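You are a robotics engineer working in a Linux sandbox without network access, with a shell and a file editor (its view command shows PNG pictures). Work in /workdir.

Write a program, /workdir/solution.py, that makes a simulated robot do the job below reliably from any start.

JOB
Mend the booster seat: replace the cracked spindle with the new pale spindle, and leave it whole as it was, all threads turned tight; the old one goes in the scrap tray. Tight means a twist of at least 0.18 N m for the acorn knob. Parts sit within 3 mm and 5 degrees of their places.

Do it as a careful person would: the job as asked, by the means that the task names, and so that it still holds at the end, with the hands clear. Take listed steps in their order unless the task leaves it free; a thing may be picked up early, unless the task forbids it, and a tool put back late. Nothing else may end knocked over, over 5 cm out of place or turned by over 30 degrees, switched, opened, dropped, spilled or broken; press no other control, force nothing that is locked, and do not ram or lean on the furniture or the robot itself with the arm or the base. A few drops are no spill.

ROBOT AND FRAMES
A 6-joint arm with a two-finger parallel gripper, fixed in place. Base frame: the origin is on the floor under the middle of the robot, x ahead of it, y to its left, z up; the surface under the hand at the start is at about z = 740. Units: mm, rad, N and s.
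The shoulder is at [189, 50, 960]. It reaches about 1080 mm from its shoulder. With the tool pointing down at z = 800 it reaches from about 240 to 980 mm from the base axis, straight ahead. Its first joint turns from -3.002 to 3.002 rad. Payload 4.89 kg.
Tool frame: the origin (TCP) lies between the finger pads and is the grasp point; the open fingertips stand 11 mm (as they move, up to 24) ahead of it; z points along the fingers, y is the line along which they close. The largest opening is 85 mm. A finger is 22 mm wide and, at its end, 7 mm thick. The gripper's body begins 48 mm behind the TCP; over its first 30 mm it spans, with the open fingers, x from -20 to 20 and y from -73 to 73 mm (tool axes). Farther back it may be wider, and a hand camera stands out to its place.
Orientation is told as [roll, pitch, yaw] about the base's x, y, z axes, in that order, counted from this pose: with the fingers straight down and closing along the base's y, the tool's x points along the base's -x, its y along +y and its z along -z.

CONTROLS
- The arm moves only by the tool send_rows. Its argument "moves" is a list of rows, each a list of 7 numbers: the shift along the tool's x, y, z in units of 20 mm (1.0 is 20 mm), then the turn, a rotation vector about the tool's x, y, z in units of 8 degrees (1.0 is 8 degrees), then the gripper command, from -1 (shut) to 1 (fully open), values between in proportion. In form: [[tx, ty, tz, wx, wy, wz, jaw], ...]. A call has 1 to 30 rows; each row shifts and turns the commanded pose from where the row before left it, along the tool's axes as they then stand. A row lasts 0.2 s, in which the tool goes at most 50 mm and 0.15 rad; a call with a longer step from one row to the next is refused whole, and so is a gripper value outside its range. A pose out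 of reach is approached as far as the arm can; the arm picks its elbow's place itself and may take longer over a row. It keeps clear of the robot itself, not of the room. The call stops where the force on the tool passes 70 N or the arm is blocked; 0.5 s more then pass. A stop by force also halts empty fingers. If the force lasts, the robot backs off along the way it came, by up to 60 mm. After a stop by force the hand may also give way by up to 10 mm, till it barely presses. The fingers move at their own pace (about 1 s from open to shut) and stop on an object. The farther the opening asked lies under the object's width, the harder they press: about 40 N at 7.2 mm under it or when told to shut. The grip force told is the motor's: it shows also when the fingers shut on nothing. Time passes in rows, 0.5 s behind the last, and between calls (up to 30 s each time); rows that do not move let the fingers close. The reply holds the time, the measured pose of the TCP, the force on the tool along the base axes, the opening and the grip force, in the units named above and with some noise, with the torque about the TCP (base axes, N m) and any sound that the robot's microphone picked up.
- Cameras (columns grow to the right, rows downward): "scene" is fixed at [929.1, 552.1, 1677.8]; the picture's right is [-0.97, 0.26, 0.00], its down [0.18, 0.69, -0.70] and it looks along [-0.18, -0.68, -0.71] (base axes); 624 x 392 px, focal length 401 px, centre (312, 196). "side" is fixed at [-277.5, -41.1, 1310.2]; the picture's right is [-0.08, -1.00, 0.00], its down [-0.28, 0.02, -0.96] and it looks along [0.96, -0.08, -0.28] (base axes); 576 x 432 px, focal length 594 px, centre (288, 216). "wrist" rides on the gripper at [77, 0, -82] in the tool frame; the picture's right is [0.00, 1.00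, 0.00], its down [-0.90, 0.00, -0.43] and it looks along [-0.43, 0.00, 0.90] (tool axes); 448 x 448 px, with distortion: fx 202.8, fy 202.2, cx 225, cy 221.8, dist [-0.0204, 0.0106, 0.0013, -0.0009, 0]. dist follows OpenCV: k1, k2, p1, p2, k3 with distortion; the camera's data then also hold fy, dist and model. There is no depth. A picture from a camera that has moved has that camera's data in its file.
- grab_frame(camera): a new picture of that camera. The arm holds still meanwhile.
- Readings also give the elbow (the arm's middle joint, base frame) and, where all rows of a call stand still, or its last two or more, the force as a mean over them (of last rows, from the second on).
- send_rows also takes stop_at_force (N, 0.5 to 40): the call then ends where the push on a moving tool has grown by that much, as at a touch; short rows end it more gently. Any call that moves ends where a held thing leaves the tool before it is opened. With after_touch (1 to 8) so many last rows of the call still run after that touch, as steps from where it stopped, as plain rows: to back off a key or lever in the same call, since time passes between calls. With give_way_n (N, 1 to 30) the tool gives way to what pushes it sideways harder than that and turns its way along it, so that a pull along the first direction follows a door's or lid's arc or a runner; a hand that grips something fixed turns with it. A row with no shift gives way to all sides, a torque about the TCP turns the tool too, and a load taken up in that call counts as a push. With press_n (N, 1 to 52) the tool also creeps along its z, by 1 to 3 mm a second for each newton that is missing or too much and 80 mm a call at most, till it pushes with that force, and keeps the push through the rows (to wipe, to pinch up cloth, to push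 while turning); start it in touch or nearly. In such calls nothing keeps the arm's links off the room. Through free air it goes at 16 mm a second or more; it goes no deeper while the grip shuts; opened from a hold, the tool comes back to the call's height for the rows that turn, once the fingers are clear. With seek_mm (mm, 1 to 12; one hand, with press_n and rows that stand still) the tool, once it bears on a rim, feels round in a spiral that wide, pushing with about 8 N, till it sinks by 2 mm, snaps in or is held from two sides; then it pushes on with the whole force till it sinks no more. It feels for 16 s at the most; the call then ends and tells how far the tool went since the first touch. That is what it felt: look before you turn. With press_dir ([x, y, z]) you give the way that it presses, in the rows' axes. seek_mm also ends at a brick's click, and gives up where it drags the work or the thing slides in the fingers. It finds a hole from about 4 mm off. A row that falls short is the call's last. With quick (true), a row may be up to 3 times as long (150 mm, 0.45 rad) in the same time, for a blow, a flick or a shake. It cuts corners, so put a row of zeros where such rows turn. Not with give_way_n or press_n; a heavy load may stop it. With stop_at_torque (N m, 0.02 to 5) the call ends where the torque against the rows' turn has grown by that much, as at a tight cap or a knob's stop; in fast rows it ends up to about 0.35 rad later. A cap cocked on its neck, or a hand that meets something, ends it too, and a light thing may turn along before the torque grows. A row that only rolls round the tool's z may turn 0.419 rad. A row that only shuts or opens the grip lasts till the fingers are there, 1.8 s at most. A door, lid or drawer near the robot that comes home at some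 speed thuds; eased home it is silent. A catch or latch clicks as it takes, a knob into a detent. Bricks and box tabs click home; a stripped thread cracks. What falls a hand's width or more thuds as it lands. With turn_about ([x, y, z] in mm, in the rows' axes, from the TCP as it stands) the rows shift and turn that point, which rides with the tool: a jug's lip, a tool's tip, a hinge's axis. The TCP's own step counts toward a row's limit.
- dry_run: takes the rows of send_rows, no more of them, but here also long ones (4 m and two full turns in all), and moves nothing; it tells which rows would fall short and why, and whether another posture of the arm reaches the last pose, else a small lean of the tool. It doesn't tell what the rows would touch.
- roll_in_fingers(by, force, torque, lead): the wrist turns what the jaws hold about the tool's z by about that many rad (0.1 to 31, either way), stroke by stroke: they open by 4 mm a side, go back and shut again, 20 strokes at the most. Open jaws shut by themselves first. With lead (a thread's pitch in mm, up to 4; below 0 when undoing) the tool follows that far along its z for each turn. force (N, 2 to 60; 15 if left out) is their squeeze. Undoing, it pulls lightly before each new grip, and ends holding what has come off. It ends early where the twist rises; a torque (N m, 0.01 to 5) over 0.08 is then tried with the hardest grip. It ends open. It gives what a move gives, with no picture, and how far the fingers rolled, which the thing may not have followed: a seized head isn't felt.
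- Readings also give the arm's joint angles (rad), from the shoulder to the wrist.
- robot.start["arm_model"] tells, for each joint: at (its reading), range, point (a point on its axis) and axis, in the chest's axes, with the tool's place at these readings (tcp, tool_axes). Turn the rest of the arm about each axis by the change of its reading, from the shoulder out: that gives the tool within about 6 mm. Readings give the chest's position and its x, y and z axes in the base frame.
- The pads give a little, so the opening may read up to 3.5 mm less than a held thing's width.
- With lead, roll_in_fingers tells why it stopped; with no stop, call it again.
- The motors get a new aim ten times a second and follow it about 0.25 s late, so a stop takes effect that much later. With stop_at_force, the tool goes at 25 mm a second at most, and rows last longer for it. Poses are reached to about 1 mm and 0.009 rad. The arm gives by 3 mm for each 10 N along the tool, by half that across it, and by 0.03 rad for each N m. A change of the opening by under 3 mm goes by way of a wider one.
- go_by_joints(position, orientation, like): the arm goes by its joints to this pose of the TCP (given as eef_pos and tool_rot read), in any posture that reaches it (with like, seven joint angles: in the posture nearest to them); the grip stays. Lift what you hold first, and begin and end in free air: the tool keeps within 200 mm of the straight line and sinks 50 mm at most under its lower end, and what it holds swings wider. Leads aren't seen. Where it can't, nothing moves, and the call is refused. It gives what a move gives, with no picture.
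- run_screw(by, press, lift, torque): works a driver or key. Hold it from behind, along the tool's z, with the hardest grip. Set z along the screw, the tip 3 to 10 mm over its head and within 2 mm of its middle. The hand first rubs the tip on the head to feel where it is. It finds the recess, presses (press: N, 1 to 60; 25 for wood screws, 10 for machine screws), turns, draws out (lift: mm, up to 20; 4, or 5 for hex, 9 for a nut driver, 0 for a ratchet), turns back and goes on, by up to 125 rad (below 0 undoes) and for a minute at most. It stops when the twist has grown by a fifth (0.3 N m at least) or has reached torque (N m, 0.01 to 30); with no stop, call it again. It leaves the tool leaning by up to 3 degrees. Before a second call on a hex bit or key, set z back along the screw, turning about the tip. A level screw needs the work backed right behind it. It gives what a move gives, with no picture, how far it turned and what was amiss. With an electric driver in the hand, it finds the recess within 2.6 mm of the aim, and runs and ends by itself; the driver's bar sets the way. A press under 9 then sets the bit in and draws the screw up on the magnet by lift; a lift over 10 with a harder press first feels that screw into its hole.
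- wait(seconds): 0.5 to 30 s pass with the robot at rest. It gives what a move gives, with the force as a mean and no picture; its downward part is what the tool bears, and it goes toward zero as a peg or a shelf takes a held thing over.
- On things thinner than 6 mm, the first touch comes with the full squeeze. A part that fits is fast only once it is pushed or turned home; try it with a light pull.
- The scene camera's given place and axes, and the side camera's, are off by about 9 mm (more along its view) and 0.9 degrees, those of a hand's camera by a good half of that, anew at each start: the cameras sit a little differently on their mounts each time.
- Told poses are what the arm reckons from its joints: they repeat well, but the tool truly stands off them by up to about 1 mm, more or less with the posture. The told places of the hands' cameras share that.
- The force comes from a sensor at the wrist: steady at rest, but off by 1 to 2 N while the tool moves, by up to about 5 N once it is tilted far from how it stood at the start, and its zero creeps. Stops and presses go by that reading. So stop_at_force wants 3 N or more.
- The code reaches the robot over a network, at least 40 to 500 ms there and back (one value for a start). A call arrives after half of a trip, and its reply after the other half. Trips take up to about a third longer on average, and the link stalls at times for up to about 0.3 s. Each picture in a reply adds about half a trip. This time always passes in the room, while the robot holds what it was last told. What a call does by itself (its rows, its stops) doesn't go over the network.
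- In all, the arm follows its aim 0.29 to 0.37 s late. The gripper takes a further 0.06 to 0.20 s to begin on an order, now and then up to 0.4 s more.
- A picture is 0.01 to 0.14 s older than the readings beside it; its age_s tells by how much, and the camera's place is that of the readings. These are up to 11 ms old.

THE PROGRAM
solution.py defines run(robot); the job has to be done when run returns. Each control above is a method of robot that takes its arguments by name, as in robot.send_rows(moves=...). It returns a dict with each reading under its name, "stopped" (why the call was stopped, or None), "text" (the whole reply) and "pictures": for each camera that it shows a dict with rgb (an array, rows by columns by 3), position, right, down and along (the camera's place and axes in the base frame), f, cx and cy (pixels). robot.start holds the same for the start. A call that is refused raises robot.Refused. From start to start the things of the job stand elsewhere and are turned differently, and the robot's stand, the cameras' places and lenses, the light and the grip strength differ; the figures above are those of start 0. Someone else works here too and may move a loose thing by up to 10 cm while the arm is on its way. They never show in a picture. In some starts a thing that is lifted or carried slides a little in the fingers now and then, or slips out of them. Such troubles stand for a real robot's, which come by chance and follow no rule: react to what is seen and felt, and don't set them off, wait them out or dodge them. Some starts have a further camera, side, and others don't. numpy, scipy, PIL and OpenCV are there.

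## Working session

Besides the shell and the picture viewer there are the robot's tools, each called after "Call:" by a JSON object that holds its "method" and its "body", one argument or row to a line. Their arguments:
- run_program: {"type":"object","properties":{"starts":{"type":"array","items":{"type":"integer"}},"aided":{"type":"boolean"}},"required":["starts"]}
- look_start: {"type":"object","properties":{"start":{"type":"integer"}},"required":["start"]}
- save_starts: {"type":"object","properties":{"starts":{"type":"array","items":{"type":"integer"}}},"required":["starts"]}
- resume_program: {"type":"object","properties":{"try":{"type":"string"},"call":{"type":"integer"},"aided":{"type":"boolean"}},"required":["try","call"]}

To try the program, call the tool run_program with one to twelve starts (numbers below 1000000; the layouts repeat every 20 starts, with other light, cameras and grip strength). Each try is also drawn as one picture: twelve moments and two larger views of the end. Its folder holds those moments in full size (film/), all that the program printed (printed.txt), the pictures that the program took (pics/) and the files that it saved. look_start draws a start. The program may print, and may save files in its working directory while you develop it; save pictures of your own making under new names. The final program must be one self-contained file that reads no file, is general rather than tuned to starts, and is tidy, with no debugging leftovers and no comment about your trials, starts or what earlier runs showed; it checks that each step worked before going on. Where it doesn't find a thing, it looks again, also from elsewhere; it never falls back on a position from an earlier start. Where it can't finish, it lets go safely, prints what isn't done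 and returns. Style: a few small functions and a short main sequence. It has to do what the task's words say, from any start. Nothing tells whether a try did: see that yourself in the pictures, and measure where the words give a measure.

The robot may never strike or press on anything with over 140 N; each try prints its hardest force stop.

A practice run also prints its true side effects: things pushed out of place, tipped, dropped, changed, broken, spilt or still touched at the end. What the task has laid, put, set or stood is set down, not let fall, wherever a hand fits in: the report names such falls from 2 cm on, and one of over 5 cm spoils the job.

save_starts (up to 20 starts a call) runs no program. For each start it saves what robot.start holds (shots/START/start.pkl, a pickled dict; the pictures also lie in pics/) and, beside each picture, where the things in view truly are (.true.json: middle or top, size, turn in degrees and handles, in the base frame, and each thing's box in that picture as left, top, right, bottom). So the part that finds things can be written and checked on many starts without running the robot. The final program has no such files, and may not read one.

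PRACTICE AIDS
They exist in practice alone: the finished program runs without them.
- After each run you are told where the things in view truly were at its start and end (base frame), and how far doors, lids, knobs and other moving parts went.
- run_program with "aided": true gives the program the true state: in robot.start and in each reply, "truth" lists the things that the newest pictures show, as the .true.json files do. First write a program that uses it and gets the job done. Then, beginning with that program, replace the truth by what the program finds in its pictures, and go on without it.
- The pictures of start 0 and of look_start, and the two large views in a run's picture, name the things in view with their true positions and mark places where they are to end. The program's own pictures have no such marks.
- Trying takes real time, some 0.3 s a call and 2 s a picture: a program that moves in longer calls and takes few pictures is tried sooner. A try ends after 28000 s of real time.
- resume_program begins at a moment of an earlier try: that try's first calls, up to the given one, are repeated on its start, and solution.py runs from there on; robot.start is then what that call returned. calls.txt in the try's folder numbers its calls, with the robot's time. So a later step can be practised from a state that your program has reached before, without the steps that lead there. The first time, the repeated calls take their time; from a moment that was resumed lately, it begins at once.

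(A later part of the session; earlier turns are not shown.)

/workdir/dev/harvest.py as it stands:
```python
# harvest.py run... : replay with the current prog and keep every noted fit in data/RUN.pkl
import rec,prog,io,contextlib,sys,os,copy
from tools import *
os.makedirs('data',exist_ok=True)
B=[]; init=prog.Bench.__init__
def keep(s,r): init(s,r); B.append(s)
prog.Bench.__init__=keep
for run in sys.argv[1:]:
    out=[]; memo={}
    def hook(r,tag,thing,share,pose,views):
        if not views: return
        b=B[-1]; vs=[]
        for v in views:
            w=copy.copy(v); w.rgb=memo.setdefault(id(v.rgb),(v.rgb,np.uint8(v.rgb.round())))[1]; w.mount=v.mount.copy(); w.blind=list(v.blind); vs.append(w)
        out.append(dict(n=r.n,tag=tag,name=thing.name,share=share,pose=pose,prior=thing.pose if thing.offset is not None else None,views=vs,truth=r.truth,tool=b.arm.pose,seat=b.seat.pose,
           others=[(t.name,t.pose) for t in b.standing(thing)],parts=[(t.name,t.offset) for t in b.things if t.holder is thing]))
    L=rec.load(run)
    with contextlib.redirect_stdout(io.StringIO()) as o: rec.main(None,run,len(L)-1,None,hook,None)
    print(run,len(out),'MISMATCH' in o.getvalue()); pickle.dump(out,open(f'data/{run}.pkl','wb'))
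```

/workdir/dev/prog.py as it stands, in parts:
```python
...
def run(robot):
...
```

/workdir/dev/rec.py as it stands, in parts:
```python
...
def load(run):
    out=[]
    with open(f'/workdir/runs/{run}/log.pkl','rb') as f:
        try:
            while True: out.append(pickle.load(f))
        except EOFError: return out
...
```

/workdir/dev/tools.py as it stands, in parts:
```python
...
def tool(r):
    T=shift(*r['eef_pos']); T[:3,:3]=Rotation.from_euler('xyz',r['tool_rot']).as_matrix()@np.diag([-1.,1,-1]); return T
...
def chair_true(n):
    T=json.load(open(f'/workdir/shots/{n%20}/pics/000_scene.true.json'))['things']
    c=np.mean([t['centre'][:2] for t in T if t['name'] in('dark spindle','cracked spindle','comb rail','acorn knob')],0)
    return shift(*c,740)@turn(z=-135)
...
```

Call:
{"method": "run_program", "body": {
  "starts": [0,2,3,4,5,6,7,8,10,11,13,17],
  "aided": true
}}

```text
start 0: the program ran to its end; ended at 581 s after 258 calls; force stops 0; side effects: none; picture: runs/024_start0/film.png
truly, at the start (base frame, mm): dark spindle middle [729.0, -145.0, 875.0], turned -135.0 degrees; pale spindle middle [541.0, -445.0, 825.0], turned -127.0 degrees; dark spindle middle [670.0, -204.0, 875.0], turned -135.0 degrees; dark spindle middle [640.0, -234.0, 875.0], turned -135.0 degrees; comb rail middle [684.0, -190.0, 964.0], turned -135.0 degrees; acorn knob middle [759.0, -115.0, 986.0], turned -135.0 degrees; acorn knob middle [610.0, -264.0, 986.0], turned -135.0 degrees; cracked spindle middle [699.0, -175.0, 875.0], turned -135.0 degrees; scrap top [891.0, 42.0, 744.0], turned -133.0 degrees
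truly, at the end (base frame, mm): dark spindle middle [729.0, -145.0, 875.0], turned -135.0 degrees; pale spindle middle [541.0, -445.0, 825.0], turned -127.0 degrees; dark spindle middle [670.0, -204.0, 875.0], turned -135.0 degrees; dark spindle middle [640.0, -234.0, 875.0], turned -135.0 degrees; comb rail middle [506.0, -323.0, 810.0], turned -138.0 degrees; acorn knob middle [504.0, -320.0, 757.0], turned 1.0 degrees; acorn knob middle [423.0, -278.0, 757.0], turned 21.0 degrees; cracked spindle middle [700.0, -175.0, 875.0], turned -135.0 degrees; scrap top [891.0, 42.0, 744.0], turned -133.0 degrees; spindle stand middle [541.0, -445.0, 752.0], turned -127.0 degrees; booster seat middle [629.0, -134.0, 860.0], turned -135.0 degrees
plan {'rail1': 300, 'new1': 420}
 DROP rail1 call 148 [222. -32. 323.]
take_off_rail: the held thing left the tool
take_off_rail: the rail was not found
take_off_rail: the rail was not found
take_off_rail: the rail was not found
take_off_rail: the rail was not found
take_off_rail: the rail was not found
Not done: take off rail, scrap cracked spindle, insert new spindle, put on rail, screw on left knob, screw on right knob, check the seat
calls 258 real 685

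start 2: the program ran to its end; ended at 986 s after 404 calls; force stops 0; side effects: none; picture: runs/024_start2/film.png
truly, at the start (base frame, mm): dark spindle middle [800.0, -216.0, 875.0], turned -135.0 degrees; pale spindle middle [591.0, -393.0, 825.0], turned -123.0 degrees; dark spindle middle [740.0, -275.0, 875.0], turned -135.0 degrees; dark spindle middle [711.0, -305.0, 875.0], turned -135.0 degrees; comb rail middle [755.0, -260.0, 964.0], turned -135.0 degrees; acorn knob middle [829.0, -186.0, 986.0], turned -135.0 degrees; acorn knob middle [681.0, -334.0, 986.0], turned -135.0 degrees; cracked spindle middle [770.0, -245.0, 875.0], turned -135.0 degrees; scrap top [962.0, -28.0, 744.0], turned -133.0 degrees
truly, at the end (base frame, mm): dark spindle middle [799.0, -217.0, 875.0], turned -135.0 degrees; pale spindle middle [769.0, -247.0, 875.0], turned 90.0 degrees; dark spindle middle [740.0, -277.0, 875.0], turned -135.0 degrees; dark spindle middle [711.0, -307.0, 875.0], turned -135.0 degrees; comb rail middle [755.0, -262.0, 964.0], turned -134.0 degrees; acorn knob middle [829.0, -187.0, 986.0], turned 151.0 degrees; acorn knob middle [681.0, -337.0, 986.0], turned 111.0 degrees; cracked spindle middle [984.0, -47.0, 752.0], turned 150.0 degrees; scrap top [960.0, -26.0, 744.0], turned -132.0 degrees; booster seat middle [699.0, -206.0, 860.0], turned -135.0 degrees; scrap tray middle [960.0, -26.0, 752.0], turned -132.0 degrees; spindle stand middle [591.0, -393.0, 752.0], turned -123.0 degrees
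plan {'right1': 250, 'left1': 500, 'new1': 600}
 DROP right1 call 69 [ 217. -150.  280.]
take_off_knobs: the held thing left the tool
 DROP left1 call 130 [ 332. -121.  280.]
take_off_knobs: the held thing left the tool
 DROP new1 call 215 [-21. -60. 274.]
insert_new_spindle: the held thing left the tool
The seat is mended and the cracked spindle lies in the tray.
calls 404 real 1063

start 3: the program ran to its end; ended at 930 s after 418 calls; force stops 0; side effects: none; picture: runs/024_start3/film.png
truly, at the start (base frame, mm): dark spindle middle [694.0, -251.0, 875.0], turned -135.0 degrees; pale spindle middle [451.0, -464.0, 825.0], turned -120.0 degrees; dark spindle middle [634.0, -310.0, 875.0], turned -135.0 degrees; dark spindle middle [605.0, -340.0, 875.0], turned -135.0 degrees; comb rail middle [649.0, -296.0, 964.0], turned -135.0 degrees; acorn knob middle [723.0, -221.0, 986.0], turned -135.0 degrees; acorn knob middle [575.0, -370.0, 986.0], turned -135.0 degrees; cracked spindle middle [664.0, -281.0, 875.0], turned -135.0 degrees; scrap top [856.0, -64.0, 744.0], turned -133.0 degrees
truly, at the end (base frame, mm): dark spindle middle [696.0, -251.0, 875.0], turned -135.0 degrees; pale spindle middle [667.0, -281.0, 875.0], turned -121.0 degrees; dark spindle middle [637.0, -311.0, 875.0], turned -135.0 degrees; dark spindle middle [608.0, -341.0, 875.0], turned -135.0 degrees; comb rail middle [652.0, -296.0, 964.0], turned -135.0 degrees; acorn knob middle [726.0, -222.0, 986.0], turned -165.0 degrees; acorn knob middle [578.0, -370.0, 992.0], turned 10.0 degrees; cracked spindle middle [842.0, -74.0, 752.0], turned -43.0 degrees; scrap top [856.0, -64.0, 744.0], turned -133.0 degrees; spindle stand middle [451.0, -464.0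, 752.0], turned -120.0 degrees; booster seat middle [596.0, -240.0, 860.0], turned -135.0 degrees
plan {'right1': 40, 'cracked1': 90, 'left2': 200}
 DROP right1 call 67 [105.  -1. 316.]
take_off_knobs: the held thing left the tool
take_off_rail: the rail does not come out
 DROP cracked1 call 184 [-20. -80. 213.]
scrap_cracked_spindle: the held thing left the tool
 DROP left2 call 279 [ 218. -152.  245.]
screw_on_left_knob: the held thing left the tool
screw_on_right_knob: there is no room for the hand
screw_on_right_knob: there is no room for the hand
screw_on_right_knob: there is no room for the hand
screw_on_right_knob: there is no room for the hand
screw_on_right_knob: the right knob was not found
screw_on_right_knob: there is no room for the hand
Not done: screw on right knob, check the seat
calls 418 real 993

start 4: the program ran to its end; ended at 726 s after 363 calls; force stops 0; side effects: none; picture: runs/024_start4/film.png
truly, at the start (base frame, mm): dark spindle middle [729.0, -145.0, 875.0], turned -135.0 degrees; pale spindle middle [503.0, -442.0, 825.0], turned -137.0 degrees; dark spindle middle [670.0, -204.0, 875.0], turned -135.0 degrees; dark spindle middle [640.0, -234.0, 875.0], turned -135.0 degrees; comb rail middle [684.0, -190.0, 964.0], turned -135.0 degrees; acorn knob middle [759.0, -115.0, 986.0], turned -135.0 degrees; acorn knob middle [610.0, -264.0, 986.0], turned -135.0 degrees; cracked spindle middle [699.0, -175.0, 875.0], turned -135.0 degrees; scrap top [891.0, 42.0, 744.0], turned -133.0 degrees
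truly, at the end (base frame, mm): dark spindle middle [728.0, -146.0, 875.0], turned -135.0 degrees; pale spindle middle [698.0, -175.0, 875.0], turned -136.0 degrees; dark spindle middle [668.0, -205.0, 875.0], turned -135.0 degrees; dark spindle middle [639.0, -235.0, 875.0], turned -135.0 degrees; comb rail middle [624.0, -184.0, 839.0], turned -135.0 degrees; acorn knob middle [710.0, -69.0, 828.0], turned -95.0 degrees; acorn knob middle [423.0, -278.0, 757.0], turned 22.0 degrees; cracked spindle middle [893.0, 43.0, 752.0], turned -41.0 degrees; scrap top [890.0, 44.0, 744.0], turned -132.0 degrees; booster seat middle [627.0, -134.0, 860.0], turned -135.0 degrees; spindle stand middle [503.0, -442.0, 752.0], turned -137.0 degrees; leaflet middle [1033.0, -207.0, 873.0], turned -134.0 degrees
plan {'left1': 60, 'rail2': 620}
 DROP left1 call 126 [-70.  -5. 315.]
take_off_knobs: the held thing left the tool
take_off_knobs: the left knob was not found
take_off_knobs: the fingers did not shut on the left knob
 DROP rail2 call 273 [ 38. -46. 318.]
put_on_rail: the held thing left the tool
put_on_rail: the rail was not found
put_on_rail: the rail was not found
put_on_rail: the rail was not found
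put_on_rail: the rail was not found
put_on_rail: the rail was not found
Not done: put on rail, screw on left knob, screw on right knob, check the seat
calls 363 real 806

start 5: the program ran to its end; ended at 596 s after 304 calls; force stops 0; side effects: none; picture: runs/024_start5/film.png
truly, at the start (base frame, mm): dark spindle middle [800.0, -216.0, 875.0], turned -135.0 degrees; pale spindle middle [583.0, -485.0, 825.0], turned -127.0 degrees; dark spindle middle [740.0, -275.0, 875.0], turned -135.0 degrees; dark spindle middle [711.0, -305.0, 875.0], turned -135.0 degrees; comb rail middle [755.0, -260.0, 964.0], turned -135.0 degrees; acorn knob middle [829.0, -186.0, 986.0], turned -135.0 degrees; acorn knob middle [681.0, -334.0, 986.0], turned -135.0 degrees; cracked spindle middle [770.0, -245.0, 875.0], turned -135.0 degrees; scrap top [962.0, -28.0, 744.0], turned -133.0 degrees
truly, at the end (base frame, mm): dark spindle middle [799.0, -214.0, 875.0], turned -135.0 degrees; pale spindle middle [770.0, -243.0, 875.0], turned -127.0 degrees; dark spindle middle [740.0, -274.0, 875.0], turned -135.0 degrees; dark spindle middle [711.0, -304.0, 875.0], turned -135.0 degrees; comb rail middle [557.0, -413.0, 751.0], turned -171.0 degrees; acorn knob middle [28.0, -168.0, 60.0], turned 175.0 degrees; acorn knob middle [495.0, -349.0, 757.0], turned -26.0 degrees; cracked spindle middle [985.0, -44.0, 752.0], turned 151.0 degrees; scrap top [960.0, -26.0, 744.0], turned -132.0 degrees; spindle stand middle [583.0, -485.0, 752.0], turned -127.0 degrees; booster seat middle [699.0, -203.0, 860.0], turned -135.0 degrees
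plan {'right1': 10, 'rail2': 450}
 DROP right1 call 65 [105.   0. 287.]
 DROP rail2 call 244 [269. -17. 320.]
put_on_rail: the held thing left the tool
put_on_rail: there is no room for the hand
put_on_rail: there is no room for the hand
put_on_rail: there is no room for the hand
put_on_rail: there is no room for the hand
put_on_rail: there is no room for the hand
Not done: put on rail, screw on left knob, screw on right knob, check the seat
calls 304 real 654

start 6: the program ran to its end; ended at 844 s after 376 calls; force stops 0; side effects: none; picture: runs/024_start6/film.png
truly, at the start (base frame, mm): dark spindle middle [623.0, -180.0, 875.0], turned -135.0 degrees; pale spindle middle [457.0, -397.0, 825.0], turned -162.0 degrees; dark spindle middle [564.0, -240.0, 875.0], turned -135.0 degrees; dark spindle middle [534.0, -269.0, 875.0], turned -135.0 degrees; comb rail middle [578.0, -225.0, 964.0], turned -135.0 degrees; acorn knob middle [653.0, -150.0, 986.0], turned -135.0 degrees; acorn knob middle [504.0, -299.0, 986.0], turned -135.0 degrees; cracked spindle middle [593.0, -210.0, 875.0], turned -135.0 degrees; scrap top [785.0, 7.0, 744.0], turned -133.0 degrees
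truly, at the end (base frame, mm): dark spindle middle [624.0, -180.0, 875.0], turned -135.0 degrees; pale spindle middle [595.0, -210.0, 875.0], turned -160.0 degrees; dark spindle middle [565.0, -240.0, 875.0], turned -135.0 degrees; dark spindle middle [535.0, -269.0, 875.0], turned -135.0 degrees; comb rail middle [580.0, -225.0, 964.0], turned -135.0 degrees; acorn knob middle [654.0, -151.0, 986.0], turned 80.0 degrees; acorn knob middle [505.0, -299.0, 986.0], turned 151.0 degrees; cracked spindle middle [769.0, -1.0, 752.0], turned -42.0 degrees; scrap top [785.0, 7.0, 744.0], turned -133.0 degrees; booster seat middle [524.0, -169.0, 860.0], turned -135.0 degrees; scrap tray middle [785.0, 7.0, 752.0], turned -133.0 degrees; spindle stand middle [457.0, -397.0, 752.0], turned -162.0 degrees; leaflet middle [908.0, -234.0, 873.0], turned -137.0 degrees
plan {'rail1': 560, 'cracked1': 40}
 DROP rail1 call 147 [417. -22. 250.]
take_off_rail: the held thing left the tool
 DROP cracked1 call 172 [-21. -45. 213.]
scrap_cracked_spindle: the held thing left the tool
The seat is mended and the cracked spindle lies in the tray.
calls 376 real 898

start 7: the program ran to its end; ended at 605 s after 303 calls; force stops 0; side effects: none; picture: runs/024_start7/film.png
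truly, at the start (base frame, mm): dark spindle middle [729.0, -286.0, 875.0], turned -135.0 degrees; pale spindle middle [660.0, -505.0, 825.0], turned -155.0 degrees; dark spindle middle [670.0, -346.0, 875.0], turned -135.0 degrees; dark spindle middle [640.0, -375.0, 875.0], turned -135.0 degrees; comb rail middle [685.0, -331.0, 964.0], turned -135.0 degrees; acorn knob middle [759.0, -257.0, 986.0], turned -135.0 degrees; acorn knob middle [610.0, -405.0, 986.0], turned -135.0 degrees; cracked spindle middle [699.0, -316.0, 875.0], turned -135.0 degrees; scrap top [891.0, -99.0, 744.0], turned -133.0 degrees; booster seat middle [629.0, -275.0, 860.0], turned -135.0 degrees
truly, at the end (base frame, mm): dark spindle middle [729.0, -286.0, 875.0], turned -135.0 degrees; pale spindle middle [647.0, -422.0, 814.0], turned 150.0 degrees; dark spindle middle [670.0, -346.0, 875.0], turned -135.0 degrees; dark spindle middle [640.0, -375.0, 875.0], turned -135.0 degrees; comb rail middle [434.0, -572.0, 765.0], turned 140.0 degrees; acorn knob middle [515.0, -492.0, 757.0], turned 10.0 degrees; acorn knob middle [424.0, -421.0, 757.0], turned 32.0 degrees; cracked spindle middle [891.0, -97.0, 752.0], turned -41.0 degrees; scrap top [890.0, -98.0, 744.0], turned -132.0 degrees; booster seat middle [629.0, -275.0, 860.0], turned -135.0 degrees; scrap tray middle [890.0, -98.0, 752.0], turned -132.0 degrees; leaflet middle [1062.0, -254.0, 873.0], turned -147.0 degrees; spindle stand middle [660.0, -505.0, 752.0], turned -155.0 degrees
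plan {'new1': 330, 'left2': 420, 'right2': 450}
 DROP new1 call 203 [ 87.  50. 411.]
insert_new_spindle: the held thing left the tool
insert_new_spindle: the fingers did not shut on the new spindle
insert_new_spindle: the new spindle is not where it was
insert_new_spindle: the new spindle was not found
insert_new_spindle: the new spindle is not where it was
insert_new_spindle: the new spindle is not where it was
Not done: insert new spindle, put on rail, screw on left knob, screw on right knob, check the seat
calls 303 real 656

start 8: the program ran to its end; ended at 646 s after 322 calls; force stops 0; side effects: none; picture: runs/024_start8/film.png
truly, at the start (base frame, mm): dark spindle middle [658.0, -216.0, 875.0], turned -135.0 degrees; pale spindle middle [462.0, -399.0, 825.0], turned -149.0 degrees; dark spindle middle [599.0, -275.0, 875.0], turned -135.0 degrees; dark spindle middle [569.0, -305.0, 875.0], turned -135.0 degrees; comb rail middle [614.0, -260.0, 964.0], turned -135.0 degrees; acorn knob middle [688.0, -186.0, 986.0], turned -135.0 degrees; acorn knob middle [540.0, -334.0, 986.0], turned -135.0 degrees; cracked spindle middle [629.0, -245.0, 875.0], turned -135.0 degrees; scrap top [820.0, -28.0, 744.0], turned -133.0 degrees; booster seat middle [558.0, -204.0, 860.0], turned -135.0 degrees; spindle stand middle [462.0, -399.0, 752.0], turned -149.0 degrees
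truly, at the end (base frame, mm): dark spindle middle [658.0, -216.0, 875.0], turned -135.0 degrees; pale spindle middle [477.0, -391.0, 828.0], turned -164.0 degrees; dark spindle middle [599.0, -275.0, 875.0], turned -135.0 degrees; dark spindle middle [569.0, -305.0, 875.0], turned -135.0 degrees; comb rail middle [434.0, -551.0, 765.0], turned -180.0 degrees; acorn knob middle [293.0, -420.0, 757.0], turned 11.0 degrees; acorn knob middle [354.0, -320.0, 757.0], turned 31.0 degrees; cracked spindle middle [822.0, -28.0, 752.0], turned 135.0 degrees; scrap top [820.0, -28.0, 744.0], turned -133.0 degrees
plan {'cracked1': 250, 'new1': 60, 'left2': 520}
 # 142  3: the held thing left the tool; the commande []
take_off_rail: the rail has slipped out of the fingers
 DROP cracked1 call 192 [-22. -80. 397.]
scrap_cracked_spindle: the held thing left the tool
 DROP new1 call 264 [204.  -9. 237.]
insert_new_spindle: the held thing left the tool
insert_new_spindle: the new spindle is not where it was
 # 294  ['out of reach, approached as far as the arm can: ro']
 # 295  ['out of reach, approached as far as the arm can: ro']
insert_new_spindle: the arm did not get to its place
 # 302  ['out of reach, approached as far as the arm can: ro']
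 # 303  ['out of reach, approached as far as the arm can: ro']
insert_new_spindle: the arm did not get to its place
 # 310  ['out of reach, approached as far as the arm can: ro']
 # 311  ['out of reach, approached as far as the arm can: ro']
insert_new_spindle: the arm did not get to its place
insert_new_spindle: the arm did not get to its place
Not done: insert new spindle, put on rail, screw on left knob, screw on right knob, check the seat
calls 322 real 636

start 10: the program ran to its end; ended at 740 s after 284 calls; force stops 0; side effects: bs cracked on the floor; bs cracked was dropped, not set down; picture: runs/024_start10/film.png
truly, at the start (base frame, mm): dark spindle middle [835.0, -251.0, 875.0], turned -135.0 degrees; pale spindle middle [623.0, -442.0, 825.0], turned -164.0 degrees; dark spindle middle [776.0, -310.0, 875.0], turned -135.0 degrees; dark spindle middle [746.0, -340.0, 875.0], turned -135.0 degrees; comb rail middle [791.0, -295.0, 964.0], turned -135.0 degrees; acorn knob middle [865.0, -221.0, 986.0], turned -135.0 degrees; acorn knob middle [716.0, -370.0, 986.0], turned -135.0 degrees; cracked spindle middle [805.0, -281.0, 875.0], turned -135.0 degrees; scrap top [997.0, -63.0, 744.0], turned -133.0 degrees
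truly, at the end (base frame, mm): dark spindle middle [835.0, -251.0, 875.0], turned -135.0 degrees; pale spindle middle [623.0, -442.0, 825.0], turned -164.0 degrees; dark spindle middle [776.0, -310.0, 875.0], turned -135.0 degrees; dark spindle middle [746.0, -340.0, 875.0], turned -135.0 degrees; comb rail middle [621.0, -625.0, 765.0], turned -180.0 degrees; acorn knob middle [760.0, -526.0, 757.0], turned 0.0 degrees; acorn knob middle [861.0, -28.0, 757.0], turned 19.0 degrees; cracked spindle middle [454.0, 82.0, 8.0], turned -106.0 degrees; scrap top [997.0, -63.0, 744.0], turned -133.0 degrees; booster seat middle [735.0, -240.0, 860.0], turned -135.0 degrees; spindle stand middle [623.0, -442.0, 752.0], turned -164.0 degrees
plan {'cracked1': 520, 'new1': 720, 'right2': 100}
 DROP cracked1 call 167 [-250. -145.  396.]
scrap_cracked_spindle: the held thing left the tool
 # 170  ['out of reach, approached as far as the arm can: ro']
scrap_cracked_spindle: the cracked spindle was not found
scrap_cracked_spindle: there is no room for the hand
scrap_cracked_spindle: there is no room for the hand
scrap_cracked_spindle: the cracked spindle is not where it was
scrap_cracked_spindle: the cracked spindle was not found
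Not done: scrap cracked spindle, insert new spindle, put on rail, screw on left knob, screw on right knob, check the seat
calls 284 real 767

start 11: the program ran to its end; ended at 1187 s after 498 calls; force stops 0; side effects: none; picture: runs/024_start11/film.png
truly, at the start (base frame, mm): dark spindle middle [764.0, -322.0, 875.0], turned -135.0 degrees; pale spindle middle [527.0, -502.0, 825.0], turned -163.0 degrees; dark spindle middle [705.0, -381.0, 875.0], turned -135.0 degrees; dark spindle middle [675.0, -411.0, 875.0], turned -135.0 degrees; comb rail middle [720.0, -366.0, 964.0], turned -135.0 degrees; acorn knob middle [794.0, -292.0, 986.0], turned -135.0 degrees; acorn knob middle [646.0, -440.0, 986.0], turned -135.0 degrees; cracked spindle middle [735.0, -351.0, 875.0], turned -135.0 degrees; scrap top [926.0, -134.0, 744.0], turned -133.0 degrees
truly, at the end (base frame, mm): dark spindle middle [764.0, -321.0, 875.0], turned -134.0 degrees; pale spindle middle [734.0, -351.0, 875.0], turned -157.0 degrees; dark spindle middle [704.0, -380.0, 875.0], turned -135.0 degrees; dark spindle middle [674.0, -410.0, 875.0], turned -135.0 degrees; comb rail middle [719.0, -366.0, 964.0], turned 45.0 degrees; acorn knob middle [793.0, -291.0, 986.0], turned 166.0 degrees; acorn knob middle [645.0, -440.0, 986.0], turned -139.0 degrees; cracked spindle middle [937.0, -139.0, 752.0], turned -42.0 degrees; scrap top [925.0, -133.0, 744.0], turned -132.0 degrees; booster seat middle [663.0, -310.0, 860.0], turned -135.0 degrees; scrap tray middle [925.0, -133.0, 752.0], turned -132.0 degrees; leaflet middle [1026.0, -357.0, 873.0], turned -116.0 degrees; spindle stand middle [527.0, -502.0, 752.0], turned -163.0 degrees
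plan {'rail1': 70, 'right2': 300}
 DROP rail1 call 146 [ -0.  -0. 323.]
take_off_rail: the rail has slipped out of the fingers
 # 170  2: the held thing left the tool; the commande []
take_off_rail: the rail has slipped out of the fingers
 # 279  8: the held thing left the tool; the commande []
put_on_rail: stopped in row 8: the held thing left the tool; the commanded pose is now the measured one
 DROP right2 call 418 [ 201. -124.  316.]
screw_on_right_knob: the held thing left the tool
The seat is mended and the cracked spindle lies in the tray.
calls 498 real 1248

start 13: the program ran to its end; ended at 680 s after 299 calls; force stops 0; side effects: bs cracked was dropped, not set down; picture: runs/024_start13/film.png
truly, at the start (base frame, mm): dark spindle middle [764.0, -251.0, 875.0], turned -135.0 degrees; pale spindle middle [516.0, -427.0, 825.0], turned -153.0 degrees; dark spindle middle [705.0, -310.0, 875.0], turned -135.0 degrees; dark spindle middle [675.0, -340.0, 875.0], turned -135.0 degrees; comb rail middle [720.0, -295.0, 964.0], turned -135.0 degrees; acorn knob middle [794.0, -221.0, 986.0], turned -135.0 degrees; acorn knob middle [646.0, -370.0, 986.0], turned -135.0 degrees; cracked spindle middle [735.0, -281.0, 875.0], turned -135.0 degrees; scrap top [926.0, -63.0, 744.0], turned -133.0 degrees
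truly, at the end (base frame, mm): dark spindle middle [764.0, -251.0, 875.0], turned -135.0 degrees; pale spindle middle [516.0, -427.0, 825.0], turned -153.0 degrees; dark spindle middle [705.0, -310.0, 875.0], turned -135.0 degrees; dark spindle middle [675.0, -340.0, 875.0], turned -135.0 degrees; comb rail middle [451.0, -567.0, 765.0], turned 140.0 degrees; acorn knob middle [649.0, -496.0, 757.0], turned 2.0 degrees; acorn knob middle [410.0, -386.0, 757.0], turned 49.0 degrees; cracked spindle middle [897.0, -155.0, 770.0], turned 11.0 degrees; scrap top [926.0, -63.0, 744.0], turned -133.0 degrees; leaflet middle [1061.0, -189.0, 873.0], turned -140.0 degrees; scrap tray middle [926.0, -63.0, 752.0], turned -133.0 degrees; booster seat middle [664.0, -240.0, 860.0], turned -135.0 degrees
plan {'right1': 450, 'left1': 330, 'cracked1': 900}
 DROP right1 call 68 [ 283. -156.  134.]
take_off_knobs: the held thing left the tool
 DROP left1 call 130 [191.  92. 317.]
take_off_knobs: the held thing left the tool
 DROP cracked1 call 184 [-283.  -63.  347.]
scrap_cracked_spindle: the held thing left the tool
scrap_cracked_spindle: there is no room for the hand
 # 212  ['out of reach, approached as far as the arm can: ro']
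scrap_cracked_spindle: the cracked spindle was not found
 # 235  ['out of reach, approached as far as the arm can: ro']
scrap_cracked_spindle: there is no room for the hand
scrap_cracked_spindle: the cracked spindle was not found
 # 273  ['out of reach, approached as far as the arm can: ro']
scrap_cracked_spindle: the cracked spindle was not found
 # 299  ['out of reach, approached as far as the arm can: ro']
Not done: scrap cracked spindle, insert new spindle, put on rail, screw on left knob, screw on right knob, check the seat
calls 299 real 700

start 17: the program ran to its end; ended at 598 s after 320 calls; force stops 0; side effects: bs finial1 on the floor; picture: runs/024_start17/film.png
truly, at the start (base frame, mm): dark spindle middle [623.0, -251.0, 875.0], turned -135.0 degrees; pale spindle middle [430.0, -546.0, 825.0], turned -106.0 degrees; dark spindle middle [564.0, -310.0, 875.0], turned -135.0 degrees; dark spindle middle [534.0, -340.0, 875.0], turned -135.0 degrees; comb rail middle [578.0, -296.0, 964.0], turned -135.0 degrees; acorn knob middle [653.0, -221.0, 986.0], turned -135.0 degrees; acorn knob middle [504.0, -370.0, 986.0], turned -135.0 degrees; cracked spindle middle [593.0, -281.0, 875.0], turned -135.0 degrees; scrap top [785.0, -64.0, 744.0], turned -133.0 degrees; booster seat middle [523.0, -240.0, 860.0], turned -135.0 degrees
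truly, at the end (base frame, mm): dark spindle middle [624.0, -251.0, 875.0], turned -135.0 degrees; pale spindle middle [594.0, -280.0, 875.0], turned -122.0 degrees; dark spindle middle [564.0, -310.0, 875.0], turned -135.0 degrees; dark spindle middle [535.0, -340.0, 875.0], turned -135.0 degrees; comb rail middle [350.0, -528.0, 751.0], turned -134.0 degrees; acorn knob middle [-774.0, -66.0, 14.0], turned -42.0 degrees; acorn knob middle [318.0, -385.0, 757.0], turned 38.0 degrees; cracked spindle middle [792.0, -67.0, 752.0], turned -43.0 degrees; scrap top [785.0, -64.0, 744.0], turned -133.0 degrees; spindle stand middle [433.0, -549.0, 752.0], turned -108.0 degrees
plan {'left1': 200, 'new1': 200, 'rail2': 100}
 DROP left1 call 123 [ 75. -20. 315.]
take_off_knobs: the held thing left the tool
 DROP new1 call 205 [285.  71. 376.]
insert_new_spindle: the held thing left the tool
 DROP rail2 call 269 [319. -51. 163.]
put_on_rail: the held thing left the tool
put_on_rail: there is no room for the hand
put_on_rail: there is no room for the hand
put_on_rail: there is no room for the hand
put_on_rail: there is no room for the hand
put_on_rail: there is no room for the hand
Not done: put on rail, screw on left knob, screw on right knob, check the seat
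calls 320 real 675
```

```bash
cd /workdir/dev; python3 harvest.py 024_start{0,2,3,4,5,6,7,8,10,11,13,17} 2>&1 | tr '\n' ' '; echo; python3 - <<'E'
import rec
from tools import *
for run,a,b in(('024_start8',139,143),('024_start11',141,147),('024_start11',167,171),('024_start11',276,280),('023_start14',273,276),('023_start19',203,208)):
    L=rec.load(run); T=chair_true(int(run.split('start')[1])); print(run)
    for i in range(a,b+1):
        n,k,r=L[i]
        if 'eef_pos' in r: print('  ',i,len(k.get('moves',[])),r['time_s'],(inv(T)@tool(r))[:3,3].round(1),r['force'],r['ft_torque'],r['width'],r['grip_force'],(r.get('stopped') or '')[11:45],[l for l in r['text'].split('\n') if 'heard' in l])
print(L[207][2]['text'][-500:])
E
for r in ../runs/02[34]_*; do echo -n "$(basename $r): "; grep " hold " $r/notes.txt | sed -E 's/^([0-9]+) .*hold [0-9.]+ ([a-z]+).*\[ *([-0-9.]+) +([-0-9.]+) +([-0-9.]+) *\]/\1 \2 \3 \4 \5/' | awk '($4>2.5 && $2!="new")||$5>2||$5<-2{printf "%s:%s(%s,%s,%s) ",$1,$2,$3,$4,$5}' | cut -c1-170; echo; done | grep -v '^$'
```

```text
Still running in the background as job /tmp/bash_jobs.1000/2b78bb7b05c4 (pid 5203).
```

```bash
cat /tmp/bash_jobs.1000/2b78bb7b05c4/rc 2>/dev/null; tail -c 9000 /tmp/bash_jobs.1000/2b78bb7b05c4/stdout; ls /workdir /workdir/dev /workdir/runs 2>/dev/null | head -120
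```

```text
/workdir:
dev
pics
runs
shots
solution.py
start0
v

/workdir/dev:
__pycache__
ba.py
build.py
calls.py
claims
data
drops.sh
geo.py
go.sh
harvest.py
lib0.py
mont.py
prog.py
prog_v1.py
prog_v2.py
prog_v3.py
prog_v4.py
prog_v5.py
prog_v6.py
rec.py
rect.py
refit.py
shapefit.py
show.py
t1.py
t2.py
t3.py
t4.py
t5.py
t6.py
t7.py
t8.py
t9.py
tools.py
vision.py

/workdir/runs:
002_start0
003_start0
004_start0
005_start0
006_start0
007_start0
008_start0
009_start0
010_start0
011_start0
012_start0
012_start1
012_start2
012_start3
012_start4
012_start5
012_start6
012_start7
012_start8
012_start9
013_start0
014_start0
015_start0
016_start0
017_start0
018_start0
019_start1
020_start1
020_start2
021_start12
021_start3
021_start4
021_start5
021_start6
021_start7
022_start0
022_start10
022_start11
022_start13
022_start14
022_start15
022_start16
022_start17
022_start18
022_start7
022_start8
022_start9
023_start14
023_start15
023_start18
023_start19
023_start21
023_start22
023_start23
023_start24
023_start25
023_start26
023_start27
023_start28
024_start0
024_start10
024_start11
024_start13
024_start17
024_start2
024_start3
024_start4
024_start5
024_start6
024_start7
024_start8
```

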